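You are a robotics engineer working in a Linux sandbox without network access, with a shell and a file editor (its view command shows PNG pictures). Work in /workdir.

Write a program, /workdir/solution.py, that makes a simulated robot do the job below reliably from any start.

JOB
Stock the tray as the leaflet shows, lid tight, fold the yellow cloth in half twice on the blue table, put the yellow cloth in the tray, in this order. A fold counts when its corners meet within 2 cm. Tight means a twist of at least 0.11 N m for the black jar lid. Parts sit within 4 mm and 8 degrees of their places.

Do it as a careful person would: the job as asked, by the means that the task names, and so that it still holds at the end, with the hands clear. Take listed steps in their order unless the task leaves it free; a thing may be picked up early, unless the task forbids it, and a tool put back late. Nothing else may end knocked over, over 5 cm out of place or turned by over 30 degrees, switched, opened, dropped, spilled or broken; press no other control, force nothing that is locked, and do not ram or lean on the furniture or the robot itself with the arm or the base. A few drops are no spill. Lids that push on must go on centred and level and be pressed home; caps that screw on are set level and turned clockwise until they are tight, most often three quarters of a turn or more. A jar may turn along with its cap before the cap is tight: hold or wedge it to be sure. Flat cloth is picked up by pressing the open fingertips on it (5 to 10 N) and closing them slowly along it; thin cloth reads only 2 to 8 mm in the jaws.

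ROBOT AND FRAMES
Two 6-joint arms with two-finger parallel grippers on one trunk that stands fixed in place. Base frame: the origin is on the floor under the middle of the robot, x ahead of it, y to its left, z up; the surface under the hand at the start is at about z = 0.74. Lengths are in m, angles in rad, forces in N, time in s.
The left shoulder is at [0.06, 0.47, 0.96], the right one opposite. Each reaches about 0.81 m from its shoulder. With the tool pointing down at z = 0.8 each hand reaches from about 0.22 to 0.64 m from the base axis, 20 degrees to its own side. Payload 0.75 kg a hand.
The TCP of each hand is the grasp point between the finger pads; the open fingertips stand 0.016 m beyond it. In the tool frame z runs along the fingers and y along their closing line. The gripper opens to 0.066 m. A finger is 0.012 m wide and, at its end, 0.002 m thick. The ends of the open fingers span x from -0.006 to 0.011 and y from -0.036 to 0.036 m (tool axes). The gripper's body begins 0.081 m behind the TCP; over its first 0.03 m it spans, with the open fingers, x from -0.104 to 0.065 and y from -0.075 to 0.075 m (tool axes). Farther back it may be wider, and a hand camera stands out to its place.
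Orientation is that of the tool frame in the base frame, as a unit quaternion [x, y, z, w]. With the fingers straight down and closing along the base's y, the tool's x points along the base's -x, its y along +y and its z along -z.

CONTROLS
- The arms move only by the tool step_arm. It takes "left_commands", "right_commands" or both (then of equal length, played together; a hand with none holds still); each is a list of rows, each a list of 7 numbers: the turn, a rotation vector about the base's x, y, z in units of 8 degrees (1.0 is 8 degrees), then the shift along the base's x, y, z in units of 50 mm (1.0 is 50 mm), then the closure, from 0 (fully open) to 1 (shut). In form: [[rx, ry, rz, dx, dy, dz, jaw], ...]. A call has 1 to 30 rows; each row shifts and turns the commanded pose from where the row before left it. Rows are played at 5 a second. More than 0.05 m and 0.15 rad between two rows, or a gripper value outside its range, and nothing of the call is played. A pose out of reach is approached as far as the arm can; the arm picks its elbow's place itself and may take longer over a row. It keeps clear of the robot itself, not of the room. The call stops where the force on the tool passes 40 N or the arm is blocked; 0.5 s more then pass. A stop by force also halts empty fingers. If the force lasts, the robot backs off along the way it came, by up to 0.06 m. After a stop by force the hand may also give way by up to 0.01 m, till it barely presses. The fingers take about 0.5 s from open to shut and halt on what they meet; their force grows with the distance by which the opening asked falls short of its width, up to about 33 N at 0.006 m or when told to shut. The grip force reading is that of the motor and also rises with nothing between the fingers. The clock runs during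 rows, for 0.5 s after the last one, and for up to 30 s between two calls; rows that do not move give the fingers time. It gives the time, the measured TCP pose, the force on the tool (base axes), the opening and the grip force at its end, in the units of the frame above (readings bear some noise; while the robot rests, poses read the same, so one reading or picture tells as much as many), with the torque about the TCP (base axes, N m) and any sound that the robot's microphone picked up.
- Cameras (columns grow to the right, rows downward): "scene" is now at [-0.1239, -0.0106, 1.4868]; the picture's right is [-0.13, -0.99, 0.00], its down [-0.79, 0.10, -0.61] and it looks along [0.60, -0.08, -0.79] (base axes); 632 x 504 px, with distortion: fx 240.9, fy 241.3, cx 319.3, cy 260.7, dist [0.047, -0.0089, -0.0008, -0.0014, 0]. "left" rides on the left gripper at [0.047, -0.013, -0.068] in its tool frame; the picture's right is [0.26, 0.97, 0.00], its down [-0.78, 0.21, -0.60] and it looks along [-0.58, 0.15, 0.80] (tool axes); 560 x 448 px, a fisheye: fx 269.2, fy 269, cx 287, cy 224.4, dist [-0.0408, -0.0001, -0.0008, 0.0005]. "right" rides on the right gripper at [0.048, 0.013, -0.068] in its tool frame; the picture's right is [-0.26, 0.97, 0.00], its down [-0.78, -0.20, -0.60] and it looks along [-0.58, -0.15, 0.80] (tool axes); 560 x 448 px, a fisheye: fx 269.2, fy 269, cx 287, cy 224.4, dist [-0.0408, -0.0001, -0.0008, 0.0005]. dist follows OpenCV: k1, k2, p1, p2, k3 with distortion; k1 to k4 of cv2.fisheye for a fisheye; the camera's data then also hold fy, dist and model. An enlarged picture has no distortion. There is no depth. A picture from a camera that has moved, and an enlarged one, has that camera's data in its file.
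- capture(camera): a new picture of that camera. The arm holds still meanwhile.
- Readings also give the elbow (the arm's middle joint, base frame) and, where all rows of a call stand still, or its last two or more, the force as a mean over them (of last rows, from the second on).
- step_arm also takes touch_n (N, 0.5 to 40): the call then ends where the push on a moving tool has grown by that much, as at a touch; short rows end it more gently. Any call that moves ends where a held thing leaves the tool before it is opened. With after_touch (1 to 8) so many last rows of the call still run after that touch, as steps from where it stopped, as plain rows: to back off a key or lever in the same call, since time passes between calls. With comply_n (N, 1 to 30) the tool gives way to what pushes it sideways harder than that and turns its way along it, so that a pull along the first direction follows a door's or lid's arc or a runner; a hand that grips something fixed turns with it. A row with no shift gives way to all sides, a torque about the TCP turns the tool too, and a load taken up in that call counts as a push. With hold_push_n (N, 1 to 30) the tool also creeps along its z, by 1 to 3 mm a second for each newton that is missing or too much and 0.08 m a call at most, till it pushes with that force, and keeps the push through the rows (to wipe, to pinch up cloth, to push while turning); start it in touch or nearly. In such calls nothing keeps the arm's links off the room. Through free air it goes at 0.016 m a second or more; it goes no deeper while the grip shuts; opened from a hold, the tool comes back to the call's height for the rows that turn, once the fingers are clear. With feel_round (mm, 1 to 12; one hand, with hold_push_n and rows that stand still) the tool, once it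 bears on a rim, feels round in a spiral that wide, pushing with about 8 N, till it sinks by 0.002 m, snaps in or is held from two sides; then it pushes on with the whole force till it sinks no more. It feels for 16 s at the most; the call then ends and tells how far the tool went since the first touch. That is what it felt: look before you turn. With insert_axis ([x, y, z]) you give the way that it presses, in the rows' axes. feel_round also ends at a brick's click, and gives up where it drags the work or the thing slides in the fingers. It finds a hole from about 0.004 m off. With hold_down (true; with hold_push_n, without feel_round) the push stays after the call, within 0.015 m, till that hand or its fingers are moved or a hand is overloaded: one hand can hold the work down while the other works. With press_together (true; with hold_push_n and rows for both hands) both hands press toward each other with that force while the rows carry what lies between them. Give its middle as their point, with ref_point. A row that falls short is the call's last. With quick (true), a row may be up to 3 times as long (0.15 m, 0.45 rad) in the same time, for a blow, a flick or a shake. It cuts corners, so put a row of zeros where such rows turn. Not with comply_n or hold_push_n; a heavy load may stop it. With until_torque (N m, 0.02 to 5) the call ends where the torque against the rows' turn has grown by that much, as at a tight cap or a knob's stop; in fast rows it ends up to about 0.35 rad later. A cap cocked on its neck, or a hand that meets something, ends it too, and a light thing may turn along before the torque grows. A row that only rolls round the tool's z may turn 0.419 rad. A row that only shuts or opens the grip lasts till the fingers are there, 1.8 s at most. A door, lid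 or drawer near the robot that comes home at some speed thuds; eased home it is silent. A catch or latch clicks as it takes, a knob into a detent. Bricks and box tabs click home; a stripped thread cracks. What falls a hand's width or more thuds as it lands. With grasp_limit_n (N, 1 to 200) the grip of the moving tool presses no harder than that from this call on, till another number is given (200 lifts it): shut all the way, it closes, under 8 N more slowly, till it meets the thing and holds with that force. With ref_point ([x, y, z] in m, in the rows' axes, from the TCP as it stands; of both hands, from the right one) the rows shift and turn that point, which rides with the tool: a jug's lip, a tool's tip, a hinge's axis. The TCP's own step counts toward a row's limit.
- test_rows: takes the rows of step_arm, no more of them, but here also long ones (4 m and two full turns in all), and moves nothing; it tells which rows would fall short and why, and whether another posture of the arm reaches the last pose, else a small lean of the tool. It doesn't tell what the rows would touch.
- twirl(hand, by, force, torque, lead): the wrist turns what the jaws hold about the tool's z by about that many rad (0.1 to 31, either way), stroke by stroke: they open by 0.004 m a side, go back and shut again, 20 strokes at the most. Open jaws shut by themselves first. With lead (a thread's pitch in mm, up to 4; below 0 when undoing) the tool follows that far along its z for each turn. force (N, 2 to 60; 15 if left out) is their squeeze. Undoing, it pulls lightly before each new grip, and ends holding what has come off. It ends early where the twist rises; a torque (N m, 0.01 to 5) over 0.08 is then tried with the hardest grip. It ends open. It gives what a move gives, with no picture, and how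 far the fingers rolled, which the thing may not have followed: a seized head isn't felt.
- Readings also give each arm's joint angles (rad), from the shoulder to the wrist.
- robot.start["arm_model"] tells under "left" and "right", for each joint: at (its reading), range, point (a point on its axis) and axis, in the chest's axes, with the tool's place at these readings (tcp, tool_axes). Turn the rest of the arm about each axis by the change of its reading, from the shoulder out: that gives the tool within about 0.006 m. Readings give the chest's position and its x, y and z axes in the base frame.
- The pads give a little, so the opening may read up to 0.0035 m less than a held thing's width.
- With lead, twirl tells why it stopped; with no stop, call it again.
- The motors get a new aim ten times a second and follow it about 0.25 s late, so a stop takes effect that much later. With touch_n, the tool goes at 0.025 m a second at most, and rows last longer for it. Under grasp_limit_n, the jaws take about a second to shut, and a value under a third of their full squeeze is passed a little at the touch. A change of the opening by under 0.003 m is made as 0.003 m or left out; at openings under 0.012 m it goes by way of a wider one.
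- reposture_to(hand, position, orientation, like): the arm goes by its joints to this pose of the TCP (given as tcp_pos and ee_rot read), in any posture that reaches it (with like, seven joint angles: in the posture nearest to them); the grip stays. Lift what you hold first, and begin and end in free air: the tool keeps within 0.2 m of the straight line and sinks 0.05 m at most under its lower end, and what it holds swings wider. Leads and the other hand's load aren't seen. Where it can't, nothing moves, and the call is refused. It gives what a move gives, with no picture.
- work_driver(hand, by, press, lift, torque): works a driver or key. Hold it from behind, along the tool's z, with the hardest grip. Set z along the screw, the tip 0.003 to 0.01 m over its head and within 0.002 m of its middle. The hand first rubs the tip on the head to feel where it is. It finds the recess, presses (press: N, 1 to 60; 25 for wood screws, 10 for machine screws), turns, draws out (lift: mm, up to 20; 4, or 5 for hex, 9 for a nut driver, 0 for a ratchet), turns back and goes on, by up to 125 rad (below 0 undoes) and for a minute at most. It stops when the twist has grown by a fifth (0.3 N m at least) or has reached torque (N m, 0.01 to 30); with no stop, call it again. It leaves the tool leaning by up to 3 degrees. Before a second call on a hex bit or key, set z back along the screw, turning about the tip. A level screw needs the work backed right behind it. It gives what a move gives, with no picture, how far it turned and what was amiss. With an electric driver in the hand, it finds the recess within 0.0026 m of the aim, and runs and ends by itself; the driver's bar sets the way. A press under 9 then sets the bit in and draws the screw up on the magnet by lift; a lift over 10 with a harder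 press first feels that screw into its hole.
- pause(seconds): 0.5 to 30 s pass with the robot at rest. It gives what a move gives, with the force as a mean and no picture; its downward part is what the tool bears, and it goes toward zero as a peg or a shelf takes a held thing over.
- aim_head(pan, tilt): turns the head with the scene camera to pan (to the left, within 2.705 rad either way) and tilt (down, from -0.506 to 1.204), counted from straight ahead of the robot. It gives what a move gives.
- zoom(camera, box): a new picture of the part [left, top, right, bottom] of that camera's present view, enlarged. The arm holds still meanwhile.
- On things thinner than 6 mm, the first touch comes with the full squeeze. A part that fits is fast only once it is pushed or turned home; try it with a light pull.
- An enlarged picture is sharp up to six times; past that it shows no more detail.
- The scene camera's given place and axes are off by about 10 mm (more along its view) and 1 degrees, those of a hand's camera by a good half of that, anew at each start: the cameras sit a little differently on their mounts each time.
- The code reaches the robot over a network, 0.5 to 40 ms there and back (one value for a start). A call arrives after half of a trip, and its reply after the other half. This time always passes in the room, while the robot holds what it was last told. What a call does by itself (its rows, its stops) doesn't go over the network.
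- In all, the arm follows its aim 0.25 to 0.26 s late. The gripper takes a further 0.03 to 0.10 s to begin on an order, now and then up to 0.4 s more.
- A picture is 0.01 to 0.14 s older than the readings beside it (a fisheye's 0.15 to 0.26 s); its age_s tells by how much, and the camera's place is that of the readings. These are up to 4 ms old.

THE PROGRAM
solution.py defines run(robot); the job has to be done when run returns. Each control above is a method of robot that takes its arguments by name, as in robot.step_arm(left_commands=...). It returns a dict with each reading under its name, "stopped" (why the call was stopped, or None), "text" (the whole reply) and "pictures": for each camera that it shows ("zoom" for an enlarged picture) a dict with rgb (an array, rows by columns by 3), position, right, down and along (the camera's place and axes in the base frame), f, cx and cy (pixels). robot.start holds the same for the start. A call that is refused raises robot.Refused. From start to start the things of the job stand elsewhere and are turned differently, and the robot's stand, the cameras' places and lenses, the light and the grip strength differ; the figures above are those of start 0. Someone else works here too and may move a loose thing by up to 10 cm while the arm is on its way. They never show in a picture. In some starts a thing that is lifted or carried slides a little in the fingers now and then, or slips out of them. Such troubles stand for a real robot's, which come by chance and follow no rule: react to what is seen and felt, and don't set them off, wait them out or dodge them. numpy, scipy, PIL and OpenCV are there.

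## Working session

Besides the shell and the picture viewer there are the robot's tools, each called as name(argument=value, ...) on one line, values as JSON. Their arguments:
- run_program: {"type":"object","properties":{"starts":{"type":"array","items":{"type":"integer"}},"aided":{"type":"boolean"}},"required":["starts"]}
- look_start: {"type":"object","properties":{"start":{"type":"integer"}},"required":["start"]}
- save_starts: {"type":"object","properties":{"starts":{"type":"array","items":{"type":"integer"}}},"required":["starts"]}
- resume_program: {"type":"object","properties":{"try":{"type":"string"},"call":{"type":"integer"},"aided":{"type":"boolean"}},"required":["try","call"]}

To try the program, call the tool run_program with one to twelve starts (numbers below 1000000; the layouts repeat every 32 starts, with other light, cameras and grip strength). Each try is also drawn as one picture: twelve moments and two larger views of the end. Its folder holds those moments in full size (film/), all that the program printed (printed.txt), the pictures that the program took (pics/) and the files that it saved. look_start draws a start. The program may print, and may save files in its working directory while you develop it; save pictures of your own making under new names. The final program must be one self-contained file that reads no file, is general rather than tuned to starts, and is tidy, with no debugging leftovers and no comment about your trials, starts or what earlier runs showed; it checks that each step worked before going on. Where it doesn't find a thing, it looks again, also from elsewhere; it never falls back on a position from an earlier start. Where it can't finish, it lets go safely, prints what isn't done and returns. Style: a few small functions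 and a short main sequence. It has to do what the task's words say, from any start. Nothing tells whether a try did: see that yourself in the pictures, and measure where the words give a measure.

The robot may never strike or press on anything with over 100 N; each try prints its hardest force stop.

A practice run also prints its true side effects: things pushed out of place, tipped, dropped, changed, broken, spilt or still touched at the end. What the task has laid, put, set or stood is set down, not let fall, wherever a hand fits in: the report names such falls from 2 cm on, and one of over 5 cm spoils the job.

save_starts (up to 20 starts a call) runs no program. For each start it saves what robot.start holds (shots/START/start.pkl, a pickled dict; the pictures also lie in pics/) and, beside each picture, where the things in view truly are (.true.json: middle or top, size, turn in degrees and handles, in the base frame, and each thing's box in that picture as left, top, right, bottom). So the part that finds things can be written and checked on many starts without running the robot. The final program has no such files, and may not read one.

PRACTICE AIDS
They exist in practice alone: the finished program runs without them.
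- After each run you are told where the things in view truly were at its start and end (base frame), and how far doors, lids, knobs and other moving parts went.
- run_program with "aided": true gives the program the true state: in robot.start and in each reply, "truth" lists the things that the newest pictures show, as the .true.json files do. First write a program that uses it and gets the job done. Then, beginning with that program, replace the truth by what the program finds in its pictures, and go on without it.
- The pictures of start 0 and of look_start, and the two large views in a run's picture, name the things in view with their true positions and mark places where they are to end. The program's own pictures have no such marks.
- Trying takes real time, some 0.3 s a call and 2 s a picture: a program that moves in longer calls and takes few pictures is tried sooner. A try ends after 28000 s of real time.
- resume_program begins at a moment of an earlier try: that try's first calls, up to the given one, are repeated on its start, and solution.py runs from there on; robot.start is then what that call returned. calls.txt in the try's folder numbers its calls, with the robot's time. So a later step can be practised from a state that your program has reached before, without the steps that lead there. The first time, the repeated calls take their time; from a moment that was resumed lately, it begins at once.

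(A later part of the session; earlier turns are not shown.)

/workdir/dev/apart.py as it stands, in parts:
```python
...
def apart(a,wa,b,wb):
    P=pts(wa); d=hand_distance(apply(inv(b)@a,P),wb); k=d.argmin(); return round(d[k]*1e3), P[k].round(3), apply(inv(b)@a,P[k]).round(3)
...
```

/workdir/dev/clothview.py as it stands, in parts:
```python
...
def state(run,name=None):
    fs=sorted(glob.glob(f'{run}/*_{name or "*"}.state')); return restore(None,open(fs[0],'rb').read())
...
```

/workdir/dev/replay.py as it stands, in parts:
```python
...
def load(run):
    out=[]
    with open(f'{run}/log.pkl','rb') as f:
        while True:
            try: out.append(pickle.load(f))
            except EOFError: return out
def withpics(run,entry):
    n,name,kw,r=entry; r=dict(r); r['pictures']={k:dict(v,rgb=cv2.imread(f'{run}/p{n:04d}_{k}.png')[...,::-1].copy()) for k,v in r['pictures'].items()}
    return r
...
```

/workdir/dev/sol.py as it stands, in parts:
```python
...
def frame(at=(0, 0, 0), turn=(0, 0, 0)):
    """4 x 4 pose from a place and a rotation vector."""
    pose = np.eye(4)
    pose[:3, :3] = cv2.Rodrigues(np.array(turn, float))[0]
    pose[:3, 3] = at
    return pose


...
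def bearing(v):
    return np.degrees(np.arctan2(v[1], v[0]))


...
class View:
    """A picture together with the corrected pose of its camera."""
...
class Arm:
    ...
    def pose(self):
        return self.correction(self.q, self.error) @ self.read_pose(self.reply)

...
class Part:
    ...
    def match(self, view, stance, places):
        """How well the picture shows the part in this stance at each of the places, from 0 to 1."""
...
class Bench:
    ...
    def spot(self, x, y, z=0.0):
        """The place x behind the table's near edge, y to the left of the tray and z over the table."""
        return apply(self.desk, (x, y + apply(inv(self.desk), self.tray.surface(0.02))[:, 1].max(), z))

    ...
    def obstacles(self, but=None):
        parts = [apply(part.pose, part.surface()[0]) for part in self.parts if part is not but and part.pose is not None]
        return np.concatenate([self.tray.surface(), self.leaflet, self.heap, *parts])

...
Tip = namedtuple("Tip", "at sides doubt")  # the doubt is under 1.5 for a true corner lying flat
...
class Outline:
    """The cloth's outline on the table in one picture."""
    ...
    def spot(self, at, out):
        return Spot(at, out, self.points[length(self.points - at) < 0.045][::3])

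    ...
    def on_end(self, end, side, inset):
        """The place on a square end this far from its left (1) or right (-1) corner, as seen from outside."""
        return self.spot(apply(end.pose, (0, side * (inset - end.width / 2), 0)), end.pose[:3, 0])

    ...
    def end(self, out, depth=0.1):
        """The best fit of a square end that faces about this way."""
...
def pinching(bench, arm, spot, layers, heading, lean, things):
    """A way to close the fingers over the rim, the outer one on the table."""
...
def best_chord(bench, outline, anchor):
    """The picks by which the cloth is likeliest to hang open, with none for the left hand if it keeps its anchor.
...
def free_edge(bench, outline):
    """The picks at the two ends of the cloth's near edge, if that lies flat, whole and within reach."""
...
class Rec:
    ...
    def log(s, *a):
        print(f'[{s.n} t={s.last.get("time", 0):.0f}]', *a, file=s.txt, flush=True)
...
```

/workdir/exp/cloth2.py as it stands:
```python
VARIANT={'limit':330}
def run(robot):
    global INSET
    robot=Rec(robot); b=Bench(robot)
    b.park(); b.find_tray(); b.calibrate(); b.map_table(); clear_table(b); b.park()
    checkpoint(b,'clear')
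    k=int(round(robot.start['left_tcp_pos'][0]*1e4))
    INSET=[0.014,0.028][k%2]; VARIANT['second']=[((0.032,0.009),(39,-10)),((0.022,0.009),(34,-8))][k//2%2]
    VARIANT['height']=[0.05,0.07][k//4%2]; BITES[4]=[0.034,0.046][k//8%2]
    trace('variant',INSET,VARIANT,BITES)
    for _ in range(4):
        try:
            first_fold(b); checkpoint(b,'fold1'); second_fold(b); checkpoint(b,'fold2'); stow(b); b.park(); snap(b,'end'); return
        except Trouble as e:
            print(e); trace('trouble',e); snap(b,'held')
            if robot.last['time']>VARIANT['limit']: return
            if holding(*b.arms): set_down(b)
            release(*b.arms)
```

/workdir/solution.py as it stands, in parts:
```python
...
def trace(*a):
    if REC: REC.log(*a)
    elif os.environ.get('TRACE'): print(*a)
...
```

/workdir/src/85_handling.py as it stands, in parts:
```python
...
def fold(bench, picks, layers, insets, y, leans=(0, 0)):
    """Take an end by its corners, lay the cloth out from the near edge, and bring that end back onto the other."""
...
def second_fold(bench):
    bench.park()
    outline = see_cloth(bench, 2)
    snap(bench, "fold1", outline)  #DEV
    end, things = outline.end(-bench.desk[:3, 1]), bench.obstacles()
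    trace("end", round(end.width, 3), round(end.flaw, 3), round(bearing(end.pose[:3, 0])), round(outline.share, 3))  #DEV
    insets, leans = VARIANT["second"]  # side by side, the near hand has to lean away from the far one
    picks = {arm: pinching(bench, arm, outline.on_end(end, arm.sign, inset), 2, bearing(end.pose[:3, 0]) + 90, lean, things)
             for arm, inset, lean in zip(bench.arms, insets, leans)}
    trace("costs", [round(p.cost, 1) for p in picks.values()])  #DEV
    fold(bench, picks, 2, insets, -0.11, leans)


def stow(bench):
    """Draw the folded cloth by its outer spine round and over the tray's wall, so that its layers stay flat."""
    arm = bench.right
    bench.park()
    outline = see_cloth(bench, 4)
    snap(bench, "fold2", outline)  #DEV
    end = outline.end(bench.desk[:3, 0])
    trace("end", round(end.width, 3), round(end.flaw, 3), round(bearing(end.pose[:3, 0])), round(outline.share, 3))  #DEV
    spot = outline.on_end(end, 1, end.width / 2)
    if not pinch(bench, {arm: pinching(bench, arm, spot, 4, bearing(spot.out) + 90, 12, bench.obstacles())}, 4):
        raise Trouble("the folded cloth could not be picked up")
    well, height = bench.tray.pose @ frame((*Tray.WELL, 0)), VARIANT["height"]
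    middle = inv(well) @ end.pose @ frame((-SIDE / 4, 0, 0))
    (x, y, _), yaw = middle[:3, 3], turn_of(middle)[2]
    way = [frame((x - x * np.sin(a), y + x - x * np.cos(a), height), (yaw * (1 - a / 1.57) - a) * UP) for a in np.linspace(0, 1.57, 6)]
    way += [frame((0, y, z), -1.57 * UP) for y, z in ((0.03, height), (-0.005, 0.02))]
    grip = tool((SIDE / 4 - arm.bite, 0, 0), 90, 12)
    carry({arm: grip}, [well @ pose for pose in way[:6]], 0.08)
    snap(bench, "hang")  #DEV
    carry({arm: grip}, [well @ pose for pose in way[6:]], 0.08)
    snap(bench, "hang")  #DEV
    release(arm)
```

```bash
cd /workdir && cat > dev/chk85.py <<'EOF'
import sys,os,re; sys.path.insert(0,'/workdir/dev')
os.environ['TRACE']='1'
from clothview import *
from apart import apart
import sol,time
for s in (0,7,22,18,9):
    run=f'runs/022_start{s}'; b=state(run,'clear'); log=load(run)
    snaps=[(int(m.group(1)),m.group(2)) for l in open(run+'/log.txt') if (m:=re.match(r'\[(\d+) t=\d+\] snap (\w+)',l))]
    print(s); things=b.obstacles()
    for n,name in snaps:
        view=lambda n: View(withpics(run,log[n])['pictures']['zoom'],b.correction)
        if name=='spread' and s==7:
            o=Outline(b,view(n)); t=time.process_time()
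            print(bool(free_edge(b,o))); best_chord(b,o,None); best_chord(b,o,Tip(b.spot(0.28,0.38),None,1)); print('cpu',round(time.process_time()-t,1))
        if name=='fold1':
            o=Outline(b,view(n-1),height=0.004); end=o.end(-b.desk[:3,1])
            for insets,leans in [((0.032,0.009),(39,-10)),((0.022,0.009),(34,-8))]:
                picks=[pinching(b,arm,o.on_end(end,arm.sign,inset),2,bearing(end.pose[:3,0])+90,lean,things) for arm,inset,lean in zip(b.arms,insets,leans)]
                print(round(end.width,3),[round(p.cost,1) for p in picks],[p.spot.at for p in picks],[apart(picks[0].pose,0.044,picks[1].pose@frame((0,0,-u)),0.044)[0] for u in (0,0.03,0.06,0.09)])
        if name=='fold2':
            o=Outline(b,view(n-1),height=0.008); end=o.end(b.desk[:3,0]); spot=o.on_end(end,1,end.width/2)
            print('stow',spot.at,pinching(b,b.right,spot,4,bearing(spot.out)+90,12,things).cost)
EOF
python3 dev/chk85.py
```

```text
0
0.161 [np.float64(5.4), np.float64(1.7)] [array([ 0.2882, -0.0798,  0.744 ]), array([ 0.408 , -0.0819,  0.744 ])] [37, 37, 37, 37]
0.161 [np.float64(4.7), np.float64(1.6)] [array([ 0.2782, -0.0796,  0.744 ]), array([ 0.408 , -0.0819,  0.744 ])] [28, 28, 28, 28]
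7
step 0.27 end 0.151 0.017 -180
False
chord 11 None None
chord 11 None None
cpu 0.3
step 0.42 end 0.163 0.046 -171
False
chord 11 None None
chord 3.1 [array([ 0.388, -0.062,  0.742])] (1, 3)
cpu 0.3
step 0.42 end 0.154 0.043 -172
False
chord 11 None None
chord 3.2 [array([ 0.384, -0.056,  0.742])] (1, 3)
cpu 0.3
step 0.64 end 0.316 0.008 -140
True
chord 4.3 [array([0.303 , 0.1027, 0.742 ]), array([ 0.4963, -0.1243,  0.742 ])] (np.float64(0.4054138701550073), np.float64(0.27292409607008056))
chord 3.8 [array([ 0.44 , -0.067,  0.742])] (1, 3)
cpu 0.2
0.161 [np.float64(5.2), np.float64(2.1)] [array([ 0.2957, -0.0583,  0.744 ]), array([ 0.4159, -0.0604,  0.744 ])] [37, 37, 37, 37]
0.161 [np.float64(4.5), np.float64(1.8)] [array([ 0.2857, -0.0581,  0.744 ]), array([ 0.4159, -0.0604,  0.744 ])] [28, 28, 28, 28]
22
0.159 [np.float64(5.1), np.float64(inf)] [array([ 0.3449, -0.065 ,  0.744 ]), array([ 0.4632, -0.0691,  0.744 ])] [35, 35, 35, 35]
0.159 [np.float64(4.5), np.float64(2.5)] [array([ 0.3349, -0.0646,  0.744 ]), array([ 0.4632, -0.0691,  0.744 ])] [26, 26, 26, 26]
stow [ 0.475  -0.0635  0.748 ] 2.3399187151877654
18
0.159 [np.float64(5.2), np.float64(2.2)] [array([ 0.2976, -0.0533,  0.744 ]), array([ 0.4159, -0.0543,  0.744 ])] [35, 35, 35, 35]
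0.159 [np.float64(4.5), np.float64(1.9)] [array([ 0.2876, -0.0532,  0.744 ]), array([ 0.4159, -0.0543,  0.744 ])] [26, 26, 26, 26]
9
0.145 [np.float64(5.1), np.float64(1.9)] [array([ 0.2818, -0.0542,  0.744 ]), array([ 0.3854, -0.0668,  0.744 ])] [24, 21, 21, 22]
0.145 [np.float64(4.4), np.float64(1.7)] [array([ 0.2719, -0.053 ,  0.744 ]), array([ 0.3854, -0.0668,  0.744 ])] [21, 12, 12, 18]
stow [ 0.4267 -0.0472  0.748 ] 1.793282681248269
```

```bash
cd /workdir && python3 - <<'EOF'
p='src/85_handling.py'; s=open(p).read()
old=s[s.index('    insets, leans = VARIANT["second"]'):s.index('def stow')]
new='''    insets, ways = (VARIANT["inset"], 0.009), {}
    for leans in ((36, -10), (39, -6), (40, -1)):  # side by side, the near hand has to lean away from the far one
        ways[leans] = {arm: pinching(bench, arm, outline.on_end(end, arm.sign, inset), 2, bearing(end.pose[:3, 0]) + 90, lean, things)
                       for arm, inset, lean in zip(bench.arms, insets, leans)}
    leans = min(ways, key=lambda leans: sum(pick.cost for pick in ways[leans].values()))
    trace("costs", leans, [[round(p.cost, 1) for p in picks.values()] for picks in ways.values()])  #DEV
    fold(bench, ways[leans], 2, insets, -0.11, leans)


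'''
s=s.replace(old,new); open(p,'w').write(s)
p='exp/cloth2.py'; s=open(p).read()
s=s.replace("VARIANT['second']=[((0.032,0.009),(39,-10)),((0.022,0.009),(34,-8))][k//2%2]","VARIANT['inset']=[0.032,0.02][k//2%2]"); open(p,'w').write(s)
EOF
python3 build.py exp/cloth2.py; python3 -c "
import ast,builtins,sys
src=open('solution.py').read(); t=ast.parse(src)
import symtable
st=symtable.symtable(src,'s','exec'); g={s.get_name() for s in st.get_symbols() if s.is_assigned() or s.is_imported() or s.is_namespace()}
def walk(t):
    for s in t.get_symbols():
        if s.is_global() and s.get_name() not in g and not hasattr(builtins,s.get_name()): print('undefined',t.get_name(),s.get_name())
    for c in t.get_children(): walk(c)
walk(st)"
```

```text
undefined resumed STATES
```

run_program(starts=[0,1,2,3,4,5,6,7,8,9,18,22], aided=true)

```text
start 0: the program ran to its end; ended at 359 s after 241 calls; force stops 0; side effects: trial jar on the floor; trial stick on the floor; trial spray on the floor; trial roller broken; compress cloth is still touched; picture: runs/024_start0/film.png
truly, at the start (base frame, m): white tester jar middle [0.428, 0.024, 0.766], turned -115.0 degrees; tester spray middle [0.358, 0.119, 0.779], turned 15.0 degrees; orange roll-on middle [0.615, 0.052, 0.775], turned -66.0 degrees; massage stick middle [0.475, -0.083, 0.749], turned -88.0 degrees; black jar lid middle [0.501, 0.01, 0.747], turned -99.0 degrees; yellow cloth middle [0.541, 0.269, 0.758], its own corners [[0.503, 0.198, 0.741], [0.442, 0.336, 0.742], [0.588, 0.251, 0.767], [0.619, 0.146, 0.741]], 29% lying open; blue table top [0.546, 0.018, 0.74], turned 90.0 degrees; tray top [0.416, -0.282, 0.746], turned -90.0 degrees; wooden tray middle [0.45, -0.282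, 0.755], turned -90.0 degrees; red coupling middle [0.516, 0.572, 0.748], turned 90.0 degrees
truly, at the end (base frame, m): white tester jar middle [0.199, 0.219, 0.022], turned -175.0 degrees; orange roll-on middle [-8.434, 3.436, -59.972], turned -87.0 degrees; black jar lid middle [0.575, -0.011, 0.747], turned -109.0 degrees; yellow cloth middle [0.54, 0.024, 0.747], its own corners [[0.461, -0.134, 0.743], [0.477, 0.183, 0.743], [0.492, 0.186, 0.749], [0.472, -0.129, 0.745]], 46% lying open; blue table top [0.546, 0.018, 0.74], turned 90.0 degrees; tray top [0.416, -0.282, 0.746], turned -90.0 degrees; spray carton middle [0.346, -0.56, 0.756], turned -6.0 degrees; soap middle [0.461, -0.56, 0.75], turned -6.0 degrees; tray leaflet middle [0.736, -0.2, 0.873], turned -89.0 degrees; wooden tray middle [0.45, -0.282, 0.755], turned -90.0 degrees; balm tin middle [0.551, -0.565, 0.749], turned -90.0 degrees; gift box inner wall middle [0.446, -0.673, 0.741], turned to -0.0 degrees (shut 90.0, open 0.0); yellow plug middle [0.624, 0.573, 0.746], turned 90.0 degrees; red coupling middle [0.516, 0.572, 0.748], turned 90.0 degrees; gift box right front ear middle [0.325, -0.726, 0.741], turned to -0.0 degrees (shut 90.0, open 0.0); gift box wall top middle [0.446, -0.7, 0.741], turned to -0.0 degrees (shut 90.0, open 0.0)
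truly, parts that move: gift box inner wall turns from 90 (shut) to 0 (open) degrees: -0 at the start, -0 to -0 on the way, -0 at the end; gift box right front ear turns from 90 (shut) to 0 (open) degrees: -0 at the start, -0 to -0 on the way, -0 at the end; gift box wall top turns from 90 (shut) to 0 (open) degrees: -0 at the start, -0 to -0 on the way, -0 at the end; gift box front wall turns from 90 (shut) to 0 (open) degrees: -0 at the start, -0 to -0 on the way, -0 at the end
the cloth was not found
practice time is up

start 1: the program ran to its end; ended at 358 s after 240 calls; force stops 0; side effects: trial jar on the floor; trial lid on the floor; trial stick on the floor; trial spray on the floor; trial roller broken; compress cloth is still touched; picture: runs/024_start1/film.png
truly, at the start (base frame, m): white tester jar middle [0.428, 0.22, 0.766], turned 163.0 degrees; tester spray middle [0.39, 0.119, 0.779], turned -48.0 degrees; orange roll-on middle [0.472, 0.031, 0.775], turned -25.0 degrees; massage stick middle [0.454, -0.083, 0.749], turned -62.0 degrees; black jar lid middle [0.347, 0.009, 0.747], turned 91.0 degrees; yellow cloth middle [0.548, 0.353, 0.757], its own corners [[0.504, 0.285, 0.741], [0.478, 0.408, 0.769], [0.589, 0.332, 0.768], [0.615, 0.229, 0.742]], 28% lying open; blue table top [0.546, 0.018, 0.74], turned 90.0 degrees; tray top [0.416, -0.282, 0.746], turned -90.0 degrees; wooden tray middle [0.45, -0.282, 0.755], turned -90.0 degrees
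truly, at the end (base frame, m): orange roll-on middle [-8.448, 3.44, -59.966], turned -28.0 degrees; yellow cloth middle [0.44, 0.127, 0.752], its own corners [[0.522, 0.219, 0.768], [0.439, 0.114, 0.741], [0.425, 0.024, 0.754], [0.389, 0.129, 0.741]], 37% lying open; blue table top [0.546, 0.018, 0.74], turned 90.0 degrees; tray top [0.416, -0.282, 0.746], turned -90.0 degrees; spray carton middle [0.346, -0.56, 0.756], turned -6.0 degrees; red coupling middle [0.516, 0.572, 0.748], turned 90.0 degrees; yellow plug middle [0.624, 0.573, 0.746], turned 90.0 degrees; soap middle [0.461, -0.56, 0.75], turned -6.0 degrees; nozzle stand middle [0.776, 0.57, 0.853], turned -90.0 degrees; wooden tray middle [0.45, -0.282, 0.755], turned -90.0 degrees; balm tin middle [0.551, -0.565, 0.749], turned -90.0 degrees; gift box inner wall middle [0.446, -0.673, 0.741], turned to -0.0 degrees (shut 90.0, open 0.0); tray leaflet middle [0.729, -0.145, 0.873], turned -92.0 degrees; gift box right front ear middle [0.326, -0.726, 0.741], turned to -0.0 degrees (shut 90.0, open 0.0); gift box wall top middle [0.446, -0.7, 0.741], turned to -0.0 degrees (shut 90.0, open 0.0); blue coupling middle [0.461, 0.672, 0.748], turned 90.0 degrees
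truly, parts that move: gift box inner wall turns from 90 (shut) to 0 (open) degrees: -0 at the start, -0 to -0 on the way, -0 at the end; gift box right front ear turns from 90 (shut) to 0 (open) degrees: -0 at the start, -0 to -0 on the way, -0 at the end; gift box wall top turns from 90 (shut) to 0 (open) degrees: -0 at the start, -0 to -0 on the way, -0 at the end; gift box front wall turns from 90 (shut) to 0 (open) degrees: -0 at the start, -0 to -0 on the way, -0 at the end
practice time is up

start 2: the program ran to its end; ended at 411 s after 271 calls; force stops 0; side effects: trial jar on the floor; trial lid on the floor; trial spray on the floor; trial roller broken; picture: runs/024_start2/film.png
truly, at the start (base frame, m): white tester jar middle [0.544, 0.084, 0.766], turned 114.0 degrees; tester spray middle [0.508, 0.185, 0.779], turned 75.0 degrees; orange roll-on middle [0.28, 0.043, 0.775], turned -27.0 degrees; massage stick middle [0.412, -0.047, 0.749], turned -74.0 degrees; black jar lid middle [0.459, 0.07, 0.747], turned -119.0 degrees; yellow cloth middle [0.57, 0.298, 0.758], its own corners [[0.517, 0.238, 0.741], [0.494, 0.38, 0.742], [0.631, 0.268, 0.755], [0.627, 0.163, 0.741]], 28% lying open; blue table top [0.546, 0.018, 0.74], turned 90.0 degrees; tray top [0.416, -0.282, 0.746], turned -90.0 degrees; wooden tray middle [0.45, -0.282, 0.755], turned -90.0 degrees; tray leaflet middle [0.746, -0.186, 0.873], turned -91.0 degrees
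truly, at the end (base frame, m): white tester jar middle [0.196, 0.203, 0.022], turned -153.0 degrees; tester spray middle [0.407, 0.195, 0.039], turned 75.0 degrees; orange roll-on middle [-8.451, 3.449, -59.965], turned -24.0 degrees; massage stick middle [0.018, -0.196, 0.055], turned -101.0 degrees; black jar lid middle [0.352, 0.214, 0.007], turned 132.0 degrees; yellow cloth middle [0.411, -0.276, 0.751], its own corners [[0.478, -0.188, 0.747], [0.49, -0.226, 0.769], [0.488, -0.207, 0.759], [0.476, -0.187, 0.751]], 26% lying open; blue table top [0.546, 0.018, 0.74], turned 90.0 degrees; tray top [0.416, -0.282, 0.746], turned -90.0 degrees; spray carton middle [0.346, -0.56, 0.756], turned -6.0 degrees; soap middle [0.461, -0.56, 0.75], turned -6.0 degrees; wooden tray middle [0.45, -0.282, 0.755], turned -90.0 degrees; red coupling middle [0.516, 0.572, 0.748], turned 90.0 degrees; gift box inner wall middle [0.446, -0.673, 0.741], turned to -0.0 degrees (shut 90.0, open 0.0); balm tin middle [0.551, -0.565, 0.749], turned -90.0 degrees; blue coupling middle [0.461, 0.672, 0.748], turned 90.0 degrees; gift box right front ear middle [0.325, -0.726, 0.741], turned to -0.0 degrees (shut 90.0, open 0.0)
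truly, parts that move: gift box inner wall turns from 90 (shut) to 0 (open) degrees: -0 at the start, -0 to -0 on the way, -0 at the end; gift box right front ear turns from 90 (shut) to 0 (open) degrees: -0 at the start, -0 to -0 on the way, -0 at the end; gift box wall top turns from 90 (shut) to 0 (open) degrees: -0 at the start, -0 to -0 on the way, -0 at the end; gift box front wall turns from 90 (shut) to 0 (open) degrees: -0 at the start, -0 to -0 on the way, -0 at the end

start 3: the program ran to its end; ended at 342 s after 225 calls; force stops 0; side effects: trial jar on the floor; trial lid on the floor; trial stick on the floor; trial spray on the floor; trial roller on the floor; compress cloth is still touched; picture: runs/024_start3/film.png
truly, at the start (base frame, m): white tester jar middle [0.498, 0.133, 0.766], turned 73.0 degrees; tester spray middle [0.442, 0.022, 0.779], turned -59.0 degrees; orange roll-on middle [0.492, -0.109, 0.775], turned 145.0 degrees; massage stick middle [0.376, -0.092, 0.749], turned -107.0 degrees; black jar lid middle [0.315, 0.026, 0.747], turned -125.0 degrees; yellow cloth middle [0.529, 0.352, 0.758], its own corners [[0.484, 0.29, 0.741], [0.429, 0.433, 0.753], [0.563, 0.338, 0.778], [0.616, 0.258, 0.743]], 29% lying open; blue table top [0.546, 0.018, 0.74], turned 90.0 degrees; tray top [0.416, -0.282, 0.746], turned -90.0 degrees; wooden tray middle [0.45, -0.282, 0.755], turned -90.0 degrees; tray leaflet middle [0.739, -0.124, 0.873], turned -89.0 degrees
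truly, at the end (base frame, m): white tester jar middle [0.28, 0.253, 0.022], turned 132.0 degrees; tester spray middle [0.541, -0.005, 0.015], turned 129.0 degrees; orange roll-on middle [0.35, -0.211, 0.01], turned -100.0 degrees; massage stick middle [0.447, 0.108, 0.01], turned -34.0 degrees; yellow cloth middle [0.353, 0.088, 0.744], its own corners [[0.286, 0.243, 0.744], [0.305, -0.072, 0.745], [0.294, -0.075, 0.741], [0.274, 0.242, 0.742]], 47% lying open; tray top [0.416, -0.282, 0.746], turned -90.0 degrees; wooden tray middle [0.45, -0.282, 0.755], turned -90.0 degrees; tray leaflet middle [0.739, -0.124, 0.873], turned -89.0 degrees
truly, parts that move: gift box inner wall turns from 90 (shut) to 0 (open) degrees: -0 at the start, -0 to -0 on the way, -0 at the end; gift box right front ear turns from 90 (shut) to 0 (open) degrees: -0 at the start, -0 to -0 on the way, -0 at the end; gift box wall top turns from 90 (shut) to 0 (open) degrees: -0 at the start, -0 to -0 on the way, -0 at the end; gift box front wall turns from 90 (shut) to 0 (open) degrees: -0 at the start, -0 to -0 on the way, -0 at the end
the cloth could not be picked up

start 4: the program ran to its end; ended at 315 s after 208 calls; force stops 0; side effects: trial jar on the floor; trial stick on the floor; trial spray on the floor; trial roller broken; picture: runs/024_start4/film.png
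truly, at the start (base frame, m): white tester jar middle [0.551, -0.107, 0.766], turned 162.0 degrees; tester spray middle [0.302, 0.171, 0.779], turned -117.0 degrees; orange roll-on middle [0.328, 0.053, 0.775], turned 97.0 degrees; massage stick middle [0.358, -0.083, 0.749], turned -127.0 degrees; black jar lid middle [0.455, 0.05, 0.747], turned 119.0 degrees; yellow cloth middle [0.563, 0.325, 0.756], its own corners [[0.498, 0.278, 0.741], [0.511, 0.428, 0.742], [0.619, 0.298, 0.756], [0.587, 0.2, 0.741]], 31% lying open; blue table top [0.546, 0.018, 0.74], turned 90.0 degrees; tray top [0.416, -0.282, 0.746], turned -90.0 degrees; wooden tray middle [0.45, -0.282, 0.755], turned -90.0 degrees; tray leaflet middle [0.732, -0.202, 0.873], turned -90.0 degrees
truly, at the end (base frame, m): white tester jar middle [-0.02, -0.436, 0.022], turned -68.0 degrees; tester spray middle [0.326, 0.247, 0.015], turned -53.0 degrees; orange roll-on middle [-8.452, 3.446, -59.965], turned 99.0 degrees; massage stick middle [0.209, -0.146, 0.039], turned -139.0 degrees; black jar lid middle [0.412, 0.01, 0.747], turned -161.0 degrees; yellow cloth middle [0.41, -0.271, 0.752], its own corners [[0.485, -0.205, 0.749], [0.44, -0.184, 0.761], [0.494, -0.199, 0.756], [0.485, -0.209, 0.75]], 25% lying open; blue table top [0.546, 0.018, 0.74], turned 90.0 degrees; tray top [0.416, -0.282, 0.746], turned -90.0 degrees; spray carton middle [0.346, -0.56, 0.756], turned -6.0 degrees; soap middle [0.461, -0.56, 0.75], turned -6.0 degrees; wooden tray middle [0.45, -0.282, 0.755], turned -90.0 degrees; red coupling middle [0.516, 0.572, 0.748], turned 90.0 degrees; balm tin middle [0.551, -0.565, 0.749], turned -90.0 degrees; gift box inner wall middle [0.446, -0.673, 0.741], turned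 to -0.0 degrees (shut 90.0, open 0.0); blue coupling middle [0.461, 0.672, 0.748], turned 90.0 degrees; gift box right front ear middle [0.326, -0.726, 0.741], turned to -0.0 degrees (shut 90.0, open 0.0)
truly, parts that move: gift box inner wall turns from 90 (shut) to 0 (open) degrees: -0 at the start, -0 to -0 on the way, -0 at the end; gift box right front ear turns from 90 (shut) to 0 (open) degrees: -0 at the start, -0 to -0 on the way, -0 at the end; gift box wall top turns from 90 (shut) to 0 (open) degrees: -0 at the start, -0 to -0 on the way, -0 at the end; gift box front wall turns from 90 (shut) to 0 (open) degrees: -0 at the start, -0 to -0 on the way, -0 at the end

start 5: the program ran to its end; ended at 357 s after 236 calls; force stops 0; side effects: trial jar on the floor; trial lid on the floor; trial stick on the floor; trial spray on the floor; trial roller broken; compress cloth is still touched; picture: runs/024_start5/film.png
truly, at the start (base frame, m): white tester jar middle [0.507, 0.015, 0.766], turned 103.0 degrees; tester spray middle [0.508, 0.206, 0.779], turned -122.0 degrees; orange roll-on middle [0.418, -0.022, 0.775], turned 173.0 degrees; massage stick middle [0.405, 0.033, 0.749], turned -100.0 degrees; black jar lid middle [0.341, 0.144, 0.747], turned -74.0 degrees; yellow cloth middle [0.585, 0.425, 0.758], its own corners [[0.574, 0.35, 0.741], [0.493, 0.452, 0.766], [0.609, 0.419, 0.78], [0.707, 0.349, 0.742]], 26% lying open; blue table top [0.546, 0.118, 0.74], turned 90.0 degrees; tray top [0.416, -0.182, 0.746], turned -90.0 degrees; wooden tray middle [0.45, -0.182, 0.755], turned -90.0 degrees; red coupling middle [0.516, 0.672, 0.748], turned 90.0 degrees
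truly, at the end (base frame, m): tester spray middle [0.253, 0.255, 0.015], turned 45.0 degrees; orange roll-on middle [-8.447, 3.555, -59.966], turned 172.0 degrees; black jar lid middle [0.234, 0.151, 0.007], turned 0.0 degrees; yellow cloth middle [0.472, 0.266, 0.761], its own corners [[0.588, 0.302, 0.776], [0.444, 0.194, 0.761], [0.372, 0.149, 0.751], [0.533, 0.319, 0.764]], 22% lying open; blue table top [0.546, 0.118, 0.74], turned 90.0 degrees; tray top [0.416, -0.182, 0.746], turned -90.0 degrees; spray carton middle [0.346, -0.46, 0.756], turned -6.0 degrees; soap middle [0.461, -0.46, 0.75], turned -6.0 degrees; red coupling middle [0.516, 0.672, 0.748], turned 90.0 degrees; yellow plug middle [0.624, 0.673, 0.746], turned 90.0 degrees; gift box right front ear middle [0.325, -0.626, 0.741], turned to -0.0 degrees (shut 90.0, open 0.0); gift box inner wall middle [0.446, -0.573, 0.741], turned to -0.0 degrees (shut 90.0, open 0.0); gift box wall top middle [0.446, -0.6, 0.741], turned to -0.0 degrees (shut 90.0, open 0.0); gift box front wall middle [0.446, -0.628, 0.741], turned to -0.0 degrees (shut 90.0, open 0.0); balm tin middle [0.551, -0.465, 0.749], turned -90.0 degrees; nozzle stand middle [0.776, 0.67, 0.853], turned -90.0 degrees
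truly, parts that move: gift box right front ear turns from 90 (shut) to 0 (open) degrees: -0 at the start, -0 to -0 on the way, -0 at the end; gift box inner wall turns from 90 (shut) to 0 (open) degrees: -0 at the start, -0 to -0 on the way, -0 at the end; gift box wall top turns from 90 (shut) to 0 (open) degrees: -0 at the start, -0 to -0 on the way, -0 at the end; gift box front wall turns from 90 (shut) to 0 (open) degrees: -0 at the start, -0 to -0 on the way, -0 at the end; gift box right side turns from 90 (shut) to 0 (open) degrees: 0 at the start, 0 to 0 on the way, 0 at the end
the cloth could not be carried
practice time is up

start 6: the program ran to its end; ended at 341 s after 239 calls; force stops 2, the hardest at 40 N; side effects: trial lid on the floor; trial stick on the floor; trial spray on the floor; trial roller on the floor; compress cloth is still touched; picture: runs/024_start6/film.png
truly, at the start (base frame, m): white tester jar middle [0.568, -0.085, 0.766], turned 90.0 degrees; tester spray middle [0.434, 0.092, 0.779], turned -26.0 degrees; orange roll-on middle [0.378, 0.063, 0.775], turned 120.0 degrees; massage stick middle [0.479, -0.067, 0.749], turned -75.0 degrees; black jar lid middle [0.475, 0.018, 0.747], turned -103.0 degrees; yellow cloth middle [0.518, 0.277, 0.756], its own corners [[0.502, 0.188, 0.743], [0.412, 0.301, 0.765], [0.566, 0.277, 0.767], [0.656, 0.215, 0.742]], 31% lying open; blue table top [0.546, 0.018, 0.74], turned 90.0 degrees; tray top [0.416, -0.282, 0.746], turned -90.0 degrees; wooden tray middle [0.45, -0.282, 0.755], turned -90.0 degrees
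truly, at the end (base frame, m): white tester jar middle [0.051, -0.173, 0.072], turned 141.0 degrees; massage stick middle [0.222, -0.177, 0.01], turned -147.0 degrees; yellow cloth middle [0.49, 0.074, 0.745], its own corners [[0.415, -0.09, 0.741], [0.431, -0.066, 0.743], [0.448, 0.232, 0.754], [0.413, 0.226, 0.757]], 50% lying open; blue table top [0.546, 0.018, 0.74], turned 90.0 degrees; tray top [0.416, -0.282, 0.746], turned -90.0 degrees; spray carton middle [0.346, -0.56, 0.756], turned -6.0 degrees; red coupling middle [0.516, 0.572, 0.748], turned 90.0 degrees; soap middle [0.461, -0.56, 0.75], turned -6.0 degrees; yellow plug middle [0.624, 0.573, 0.746], turned 90.0 degrees; wooden tray middle [0.45, -0.282, 0.755], turned -90.0 degrees; balm tin middle [0.551, -0.565, 0.749], turned -90.0 degrees; gift box inner wall middle [0.446, -0.673, 0.741], turned to -0.0 degrees (shut 90.0, open 0.0); nozzle stand middle [0.776, 0.57, 0.853], turned -90.0 degrees; gift box right front ear middle [0.326, -0.726, 0.741], turned to -0.0 degrees (shut 90.0, open 0.0); gift box wall top middle [0.446, -0.7, 0.741], turned to -0.0 degrees (shut 90.0, open 0.0); tray leaflet middle [0.727, -0.194, 0.873], turned -89.0 degrees
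truly, parts that move: gift box inner wall turns from 90 (shut) to 0 (open) degrees: -0 at the start, -0 to -0 on the way, -0 at the end; gift box right front ear turns from 90 (shut) to 0 (open) degrees: -0 at the start, -0 to -0 on the way, -0 at the end; gift box wall top turns from 90 (shut) to 0 (open) degrees: -0 at the start, -0 to -0 on the way, -0 at the end; gift box front wall turns from 90 (shut) to 0 (open) degrees: -0 at the start, -0 to -0 on the way, -0 at the end
the cloth could not be picked up
practice time is up

start 7: the program ran to its end; ended at 350 s after 236 calls; force stops 0; side effects: trial jar on the floor; trial lid on the floor; trial stick on the floor; trial spray on the floor; trial roller broken; compress cloth is still touched; picture: runs/024_start7/film.png
truly, at the start (base frame, m): white tester jar middle [0.506, -0.073, 0.766], turned -52.0 degrees; tester spray middle [0.513, 0.01, 0.779], turned -72.0 degrees; orange roll-on middle [0.417, 0.1, 0.775], turned 151.0 degrees; massage stick middle [0.414, -0.114, 0.749], turned -78.0 degrees; black jar lid middle [0.638, 0.079, 0.747], turned -127.0 degrees; yellow cloth middle [0.512, 0.324, 0.758], its own corners [[0.459, 0.263, 0.741], [0.446, 0.414, 0.742], [0.565, 0.296, 0.762], [0.548, 0.196, 0.741]], 26% lying open; tray top [0.416, -0.282, 0.746], turned -90.0 degrees; wooden tray middle [0.45, -0.282, 0.755], turned -90.0 degrees; tray leaflet middle [0.741, -0.202, 0.873], turned -90.0 degrees
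truly, at the end (base frame, m): white tester jar middle [0.239, -0.477, 0.022], turned 6.0 degrees; orange roll-on middle [-8.451, 3.447, -59.965], turned 151.0 degrees; massage stick middle [0.043, -0.445, 0.01], turned -35.0 degrees; yellow cloth middle [0.481, 0.157, 0.748], its own corners [[0.377, 0.04, 0.741], [0.372, 0.046, 0.747], [0.537, 0.236, 0.742], [0.523, 0.199, 0.741]], 39% lying open; blue table top [0.546, 0.018, 0.74], turned 90.0 degrees; tray top [0.416, -0.282, 0.746], turned -90.0 degrees; spray carton middle [0.346, -0.56, 0.756], turned -6.0 degrees; red coupling middle [0.516, 0.572, 0.748], turned 90.0 degrees; yellow plug middle [0.624, 0.573, 0.746], turned 90.0 degrees; soap middle [0.461, -0.56, 0.75], turned -6.0 degrees; nozzle stand middle [0.776, 0.57, 0.853], turned -90.0 degrees; wooden tray middle [0.45, -0.282, 0.755], turned -90.0 degrees; gift box inner wall middle [0.446, -0.673, 0.741], turned to -0.0 degrees (shut 90.0, open 0.0); balm tin middle [0.551, -0.565, 0.749], turned -90.0 degrees; gift box right front ear middle [0.326, -0.726, 0.741], turned to -0.0 degrees (shut 90.0, open 0.0); gift box wall top middle [0.446, -0.7, 0.741], turned to -0.0 degrees (shut 90.0, open 0.0)
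truly, parts that move: gift box inner wall turns from 90 (shut) to 0 (open) degrees: -0 at the start, -0 to -0 on the way, -0 at the end; gift box right front ear turns from 90 (shut) to 0 (open) degrees: -0 at the start, -0 to -0 on the way, -0 at the end; gift box wall top turns from 90 (shut) to 0 (open) degrees: -0 at the start, -0 to -0 on the way, -0 at the end; gift box front wall turns from 90 (shut) to 0 (open) degrees: -0 at the start, -0 to -0 on the way, -0 at the end
the cloth was not found
practice time is up

start 8: the program ran to its end; ended at 356 s after 257 calls; force stops 0; side effects: trial lid on the floor; trial stick on the floor; trial spray on the floor; trial roller broken; compress cloth is still touched; picture: runs/024_start8/film.png
truly, at the start (base frame, m): white tester jar middle [0.502, 0.214, 0.766], turned 130.0 degrees; tester spray middle [0.611, 0.081, 0.779], turned 102.0 degrees; orange roll-on middle [0.343, 0.042, 0.775], turned -9.0 degrees; massage stick middle [0.431, 0.026, 0.749], turned -119.0 degrees; black jar lid middle [0.538, 0.003, 0.747], turned -108.0 degrees; yellow cloth middle [0.587, 0.379, 0.758], its own corners [[0.549, 0.308, 0.741], [0.5, 0.455, 0.741], [0.642, 0.381, 0.771], [0.644, 0.257, 0.741]], 30% lying open; blue table top [0.596, 0.068, 0.74], turned 90.0 degrees; tray top [0.466, -0.232, 0.746], turned -90.0 degrees; wooden tray middle [0.5, -0.232, 0.755], turned -90.0 degrees
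truly, at the end (base frame, m): white tester jar middle [0.512, 0.272, 0.762], turned 145.0 degrees; tester spray middle [0.308, 0.135, 0.015], turned -133.0 degrees; orange roll-on middle [-8.401, 3.497, -59.965], turned -9.0 degrees; massage stick middle [0.238, 0.156, 0.01], turned -119.0 degrees; black jar lid middle [0.253, 0.222, 0.007], turned 24.0 degrees; yellow cloth middle [0.498, 0.154, 0.756], its own corners [[0.432, 0.008, 0.741], [0.466, 0.111, 0.752], [0.587, 0.317, 0.746], [0.586, 0.182, 0.749]], 34% lying open; blue table top [0.596, 0.068, 0.74], turned 90.0 degrees; tray top [0.466, -0.232, 0.746], turned -90.0 degrees; spray carton middle [0.396, -0.51, 0.756], turned -6.0 degrees; red coupling middle [0.566, 0.622, 0.748], turned 90.0 degrees; soap middle [0.511, -0.51, 0.75], turned -6.0 degrees; gift box right front ear middle [0.376, -0.676, 0.741], turned to -0.0 degrees (shut 90.0, open 0.0); nozzle stand middle [0.826, 0.62, 0.853], turned -90.0 degrees; gift box inner wall middle [0.496, -0.623, 0.741], turned to -0.0 degrees (shut 90.0, open 0.0); gift box wall top middle [0.496, -0.65, 0.741], turned to -0.0 degrees (shut 90.0, open 0.0); balm tin middle [0.601, -0.515, 0.749], turned -90.0 degrees
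truly, parts that move: gift box right front ear turns from 90 (shut) to 0 (open) degrees: -0 at the start, -0 to -0 on the way, -0 at the end; gift box inner wall turns from 90 (shut) to 0 (open) degrees: -0 at the start, -0 to -0 on the way, -0 at the end; gift box wall top turns from 90 (shut) to 0 (open) degrees: -0 at the start, -0 to -0 on the way, -0 at the end; gift box front wall turns from 90 (shut) to 0 (open) degrees: -0 at the start, -0 to -0 on the way, -0 at the end
the cloth could not be picked up
practice time is up

start 9: the program ran to its end; ended at 366 s after 267 calls; force stops 0; side effects: trial jar on the floor; trial lid on the floor; trial stick on the floor; trial spray on the floor; trial roller on the floor; compress cloth is still touched; picture: runs/024_start9/film.png
truly, at the start (base frame, m): white tester jar middle [0.433, 0.078, 0.766], turned -57.0 degrees; tester spray middle [0.511, -0.054, 0.779], turned 33.0 degrees; orange roll-on middle [0.507, 0.097, 0.775], turned 170.0 degrees; massage stick middle [0.355, -0.115, 0.749], turned -87.0 degrees; black jar lid middle [0.35, -0.015, 0.747], turned -45.0 degrees; yellow cloth middle [0.519, 0.363, 0.757], its own corners [[0.469, 0.302, 0.741], [0.438, 0.446, 0.742], [0.581, 0.344, 0.768], [0.581, 0.221, 0.741]], 32% lying open; blue table top [0.546, 0.018, 0.74], turned 90.0 degrees; tray top [0.416, -0.282, 0.746], turned -90.0 degrees; wooden tray middle [0.45, -0.282, 0.755], turned -90.0 degrees; tray leaflet middle [0.733, -0.19, 0.873], turned -93.0 degrees
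truly, at the end (base frame, m): white tester jar middle [0.592, 0.371, 0.022], turned 123.0 degrees; black jar lid middle [-0.158, -2.118, 0.007], turned -31.0 degrees; yellow cloth middle [0.529, 0.082, 0.746], its own corners [[0.532, 0.217, 0.767], [0.538, 0.217, 0.765], [0.511, -0.068, 0.762], [0.524, -0.079, 0.77]], 34% lying open; blue table top [0.546, 0.018, 0.74], turned 90.0 degrees; tray top [0.416, -0.282, 0.746], turned -90.0 degrees; spray carton middle [0.346, -0.56, 0.756], turned -6.0 degrees; red coupling middle [0.516, 0.572, 0.748], turned 90.0 degrees; soap middle [0.461, -0.56, 0.75], turned -6.0 degrees; wooden tray middle [0.45, -0.282, 0.755], turned -90.0 degrees; balm tin middle [0.551, -0.565, 0.749], turned -90.0 degrees; gift box inner wall middle [0.446, -0.673, 0.741], turned to -0.0 degrees (shut 90.0, open 0.0); nozzle stand middle [0.776, 0.57, 0.853], turned -90.0 degrees; gift box right front ear middle [0.326, -0.726, 0.741], turned to -0.0 degrees (shut 90.0, open 0.0); gift box wall top middle [0.446, -0.7, 0.741], turned to -0.0 degrees (shut 90.0, open 0.0); tray leaflet middle [0.733, -0.19, 0.873], turned -93.0 degrees
truly, parts that move: gift box inner wall turns from 90 (shut) to 0 (open) degrees: -0 at the start, -0 to -0 on the way, -0 at the end; gift box right front ear turns from 90 (shut) to 0 (open) degrees: -0 at the start, -0 to -0 on the way, -0 at the end; gift box wall top turns from 90 (shut) to 0 (open) degrees: -0 at the start, -0 to -0 on the way, -0 at the end; gift box front wall turns from 90 (shut) to 0 (open) degrees: -0 at the start, -0 to -0 on the way, -0 at the end
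the cloth could not be picked up
practice time is up

start 18: the program ran to its end; ended at 331 s after 218 calls; force stops 0; side effects: trial lid on the floor; trial stick on the floor; trial spray on the floor; trial roller broken; compress cloth is still touched; picture: runs/024_start18/film.png
truly, at the start (base frame, m): white tester jar middle [0.57, 0.025, 0.766], turned -174.0 degrees; tester spray middle [0.495, -0.16, 0.779], turned -116.0 degrees; orange roll-on middle [0.379, -0.088, 0.775], turned 86.0 degrees; massage stick middle [0.412, -0.151, 0.749], turned -123.0 degrees; black jar lid middle [0.521, -0.062, 0.747], turned -28.0 degrees; yellow cloth middle [0.515, 0.242, 0.757], its own corners [[0.45, 0.182, 0.741], [0.457, 0.339, 0.743], [0.566, 0.229, 0.756], [0.565, 0.132, 0.741]], 29% lying open; blue table top [0.546, -0.032, 0.74], turned 90.0 degrees; tray top [0.416, -0.332, 0.746], turned -90.0 degrees
truly, at the end (base frame, m): white tester jar middle [0.615, 0.088, 0.766], turned -166.0 degrees; orange roll-on middle [-8.451, 3.401, -59.965], turned 85.0 degrees; yellow cloth middle [0.528, 0.173, 0.757], its own corners [[0.41, 0.077, 0.749], [0.531, 0.235, 0.763], [0.514, 0.089, 0.756], [0.488, 0.225, 0.741]], 20% lying open; blue table top [0.546, -0.032, 0.74], turned 90.0 degrees; tray top [0.416, -0.332, 0.746], turned -90.0 degrees; red coupling middle [0.516, 0.522, 0.748], turned 90.0 degrees; yellow plug middle [0.624, 0.523, 0.746], turned 90.0 degrees; spray carton middle [0.346, -0.61, 0.756], turned -6.0 degrees; nozzle stand middle [0.776, 0.52, 0.853], turned -90.0 degrees; wooden tray middle [0.45, -0.332, 0.755], turned -90.0 degrees; soap middle [0.461, -0.61, 0.75], turned -6.0 degrees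; blue coupling middle [0.461, 0.622, 0.748], turned 90.0 degrees; balm tin middle [0.551, -0.615, 0.749], turned -90.0 degrees; gift box inner wall middle [0.446, -0.723, 0.741], turned to -0.0 degrees (shut 90.0, open 0.0)
truly, parts that move: gift box inner wall turns from 90 (shut) to 0 (open) degrees: -0 at the start, -0 to -0 on the way, -0 at the end
practice time is up

start 22: the program ran to its end; ended at 340 s after 232 calls; force stops 0; side effects: trial jar on the floor; trial lid on the floor; trial stick on the floor; trial spray on the floor; trial roller broken; picture: runs/024_start22/film.png
truly, at the start (base frame, m): white tester jar middle [0.499, 0.01, 0.766], turned -136.0 degrees; tester spray middle [0.444, 0.144, 0.779], turned 176.0 degrees; orange roll-on middle [0.545, 0.153, 0.775], turned -170.0 degrees; massage stick middle [0.435, -0.09, 0.749], turned -56.0 degrees; black jar lid middle [0.576, -0.104, 0.747], turned -17.0 degrees; yellow cloth middle [0.602, 0.344, 0.757], its own corners [[0.551, 0.283, 0.741], [0.54, 0.451, 0.746], [0.644, 0.32, 0.76], [0.657, 0.205, 0.741]], 30% lying open; blue table top [0.596, 0.018, 0.74], turned 90.0 degrees; tray top [0.466, -0.282, 0.746], turned -90.0 degrees
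truly, at the end (base frame, m): white tester jar middle [0.202, 0.242, 0.026], turned -159.0 degrees; tester spray middle [0.612, 0.537, 0.015], turned 137.0 degrees; orange roll-on middle [-8.395, 3.447, -59.965], turned -169.0 degrees; massage stick middle [0.234, -0.166, 0.01], turned -56.0 degrees; black jar lid middle [0.203, -0.161, 0.022], turned -136.0 degrees; yellow cloth middle [0.452, -0.269, 0.751], its own corners [[0.525, -0.214, 0.749], [0.509, -0.211, 0.755], [0.543, -0.199, 0.754], [0.506, -0.181, 0.756]], 27% lying open; blue table top [0.596, 0.018, 0.74], turned 90.0 degrees; tray top [0.466, -0.282, 0.746], turned -90.0 degrees; spray carton middle [0.396, -0.56, 0.756], turned -6.0 degrees; soap middle [0.511, -0.56, 0.75], turned -6.0 degrees; wooden tray middle [0.5, -0.282, 0.755], turned -90.0 degrees; gift box right front ear middle [0.375, -0.726, 0.741], turned to -0.0 degrees (shut 90.0, open 0.0); red coupling middle [0.566, 0.572, 0.748], turned 90.0 degrees; gift box inner wall middle [0.496, -0.673, 0.741], turned to -0.0 degrees (shut 90.0, open 0.0); blue coupling middle [0.511, 0.672, 0.748], turned 90.0 degrees; balm tin middle [0.601, -0.565, 0.749], turned -90.0 degrees
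truly, parts that move: gift box right front ear turns from 90 (shut) to 0 (open) degrees: -0 at the start, -0 to -0 on the way, -0 at the end; gift box inner wall turns from 90 (shut) to 0 (open) degrees: -0 at the start, -0 to -0 on the way, -0 at the end; gift box wall top turns from 90 (shut) to 0 (open) degrees: -0 at the start, -0 to -0 on the way, -0 at the end; gift box front wall turns from 90 (shut) to 0 (open) degrees: -0 at the start, -0 to -0 on the way, -0 at the end
```

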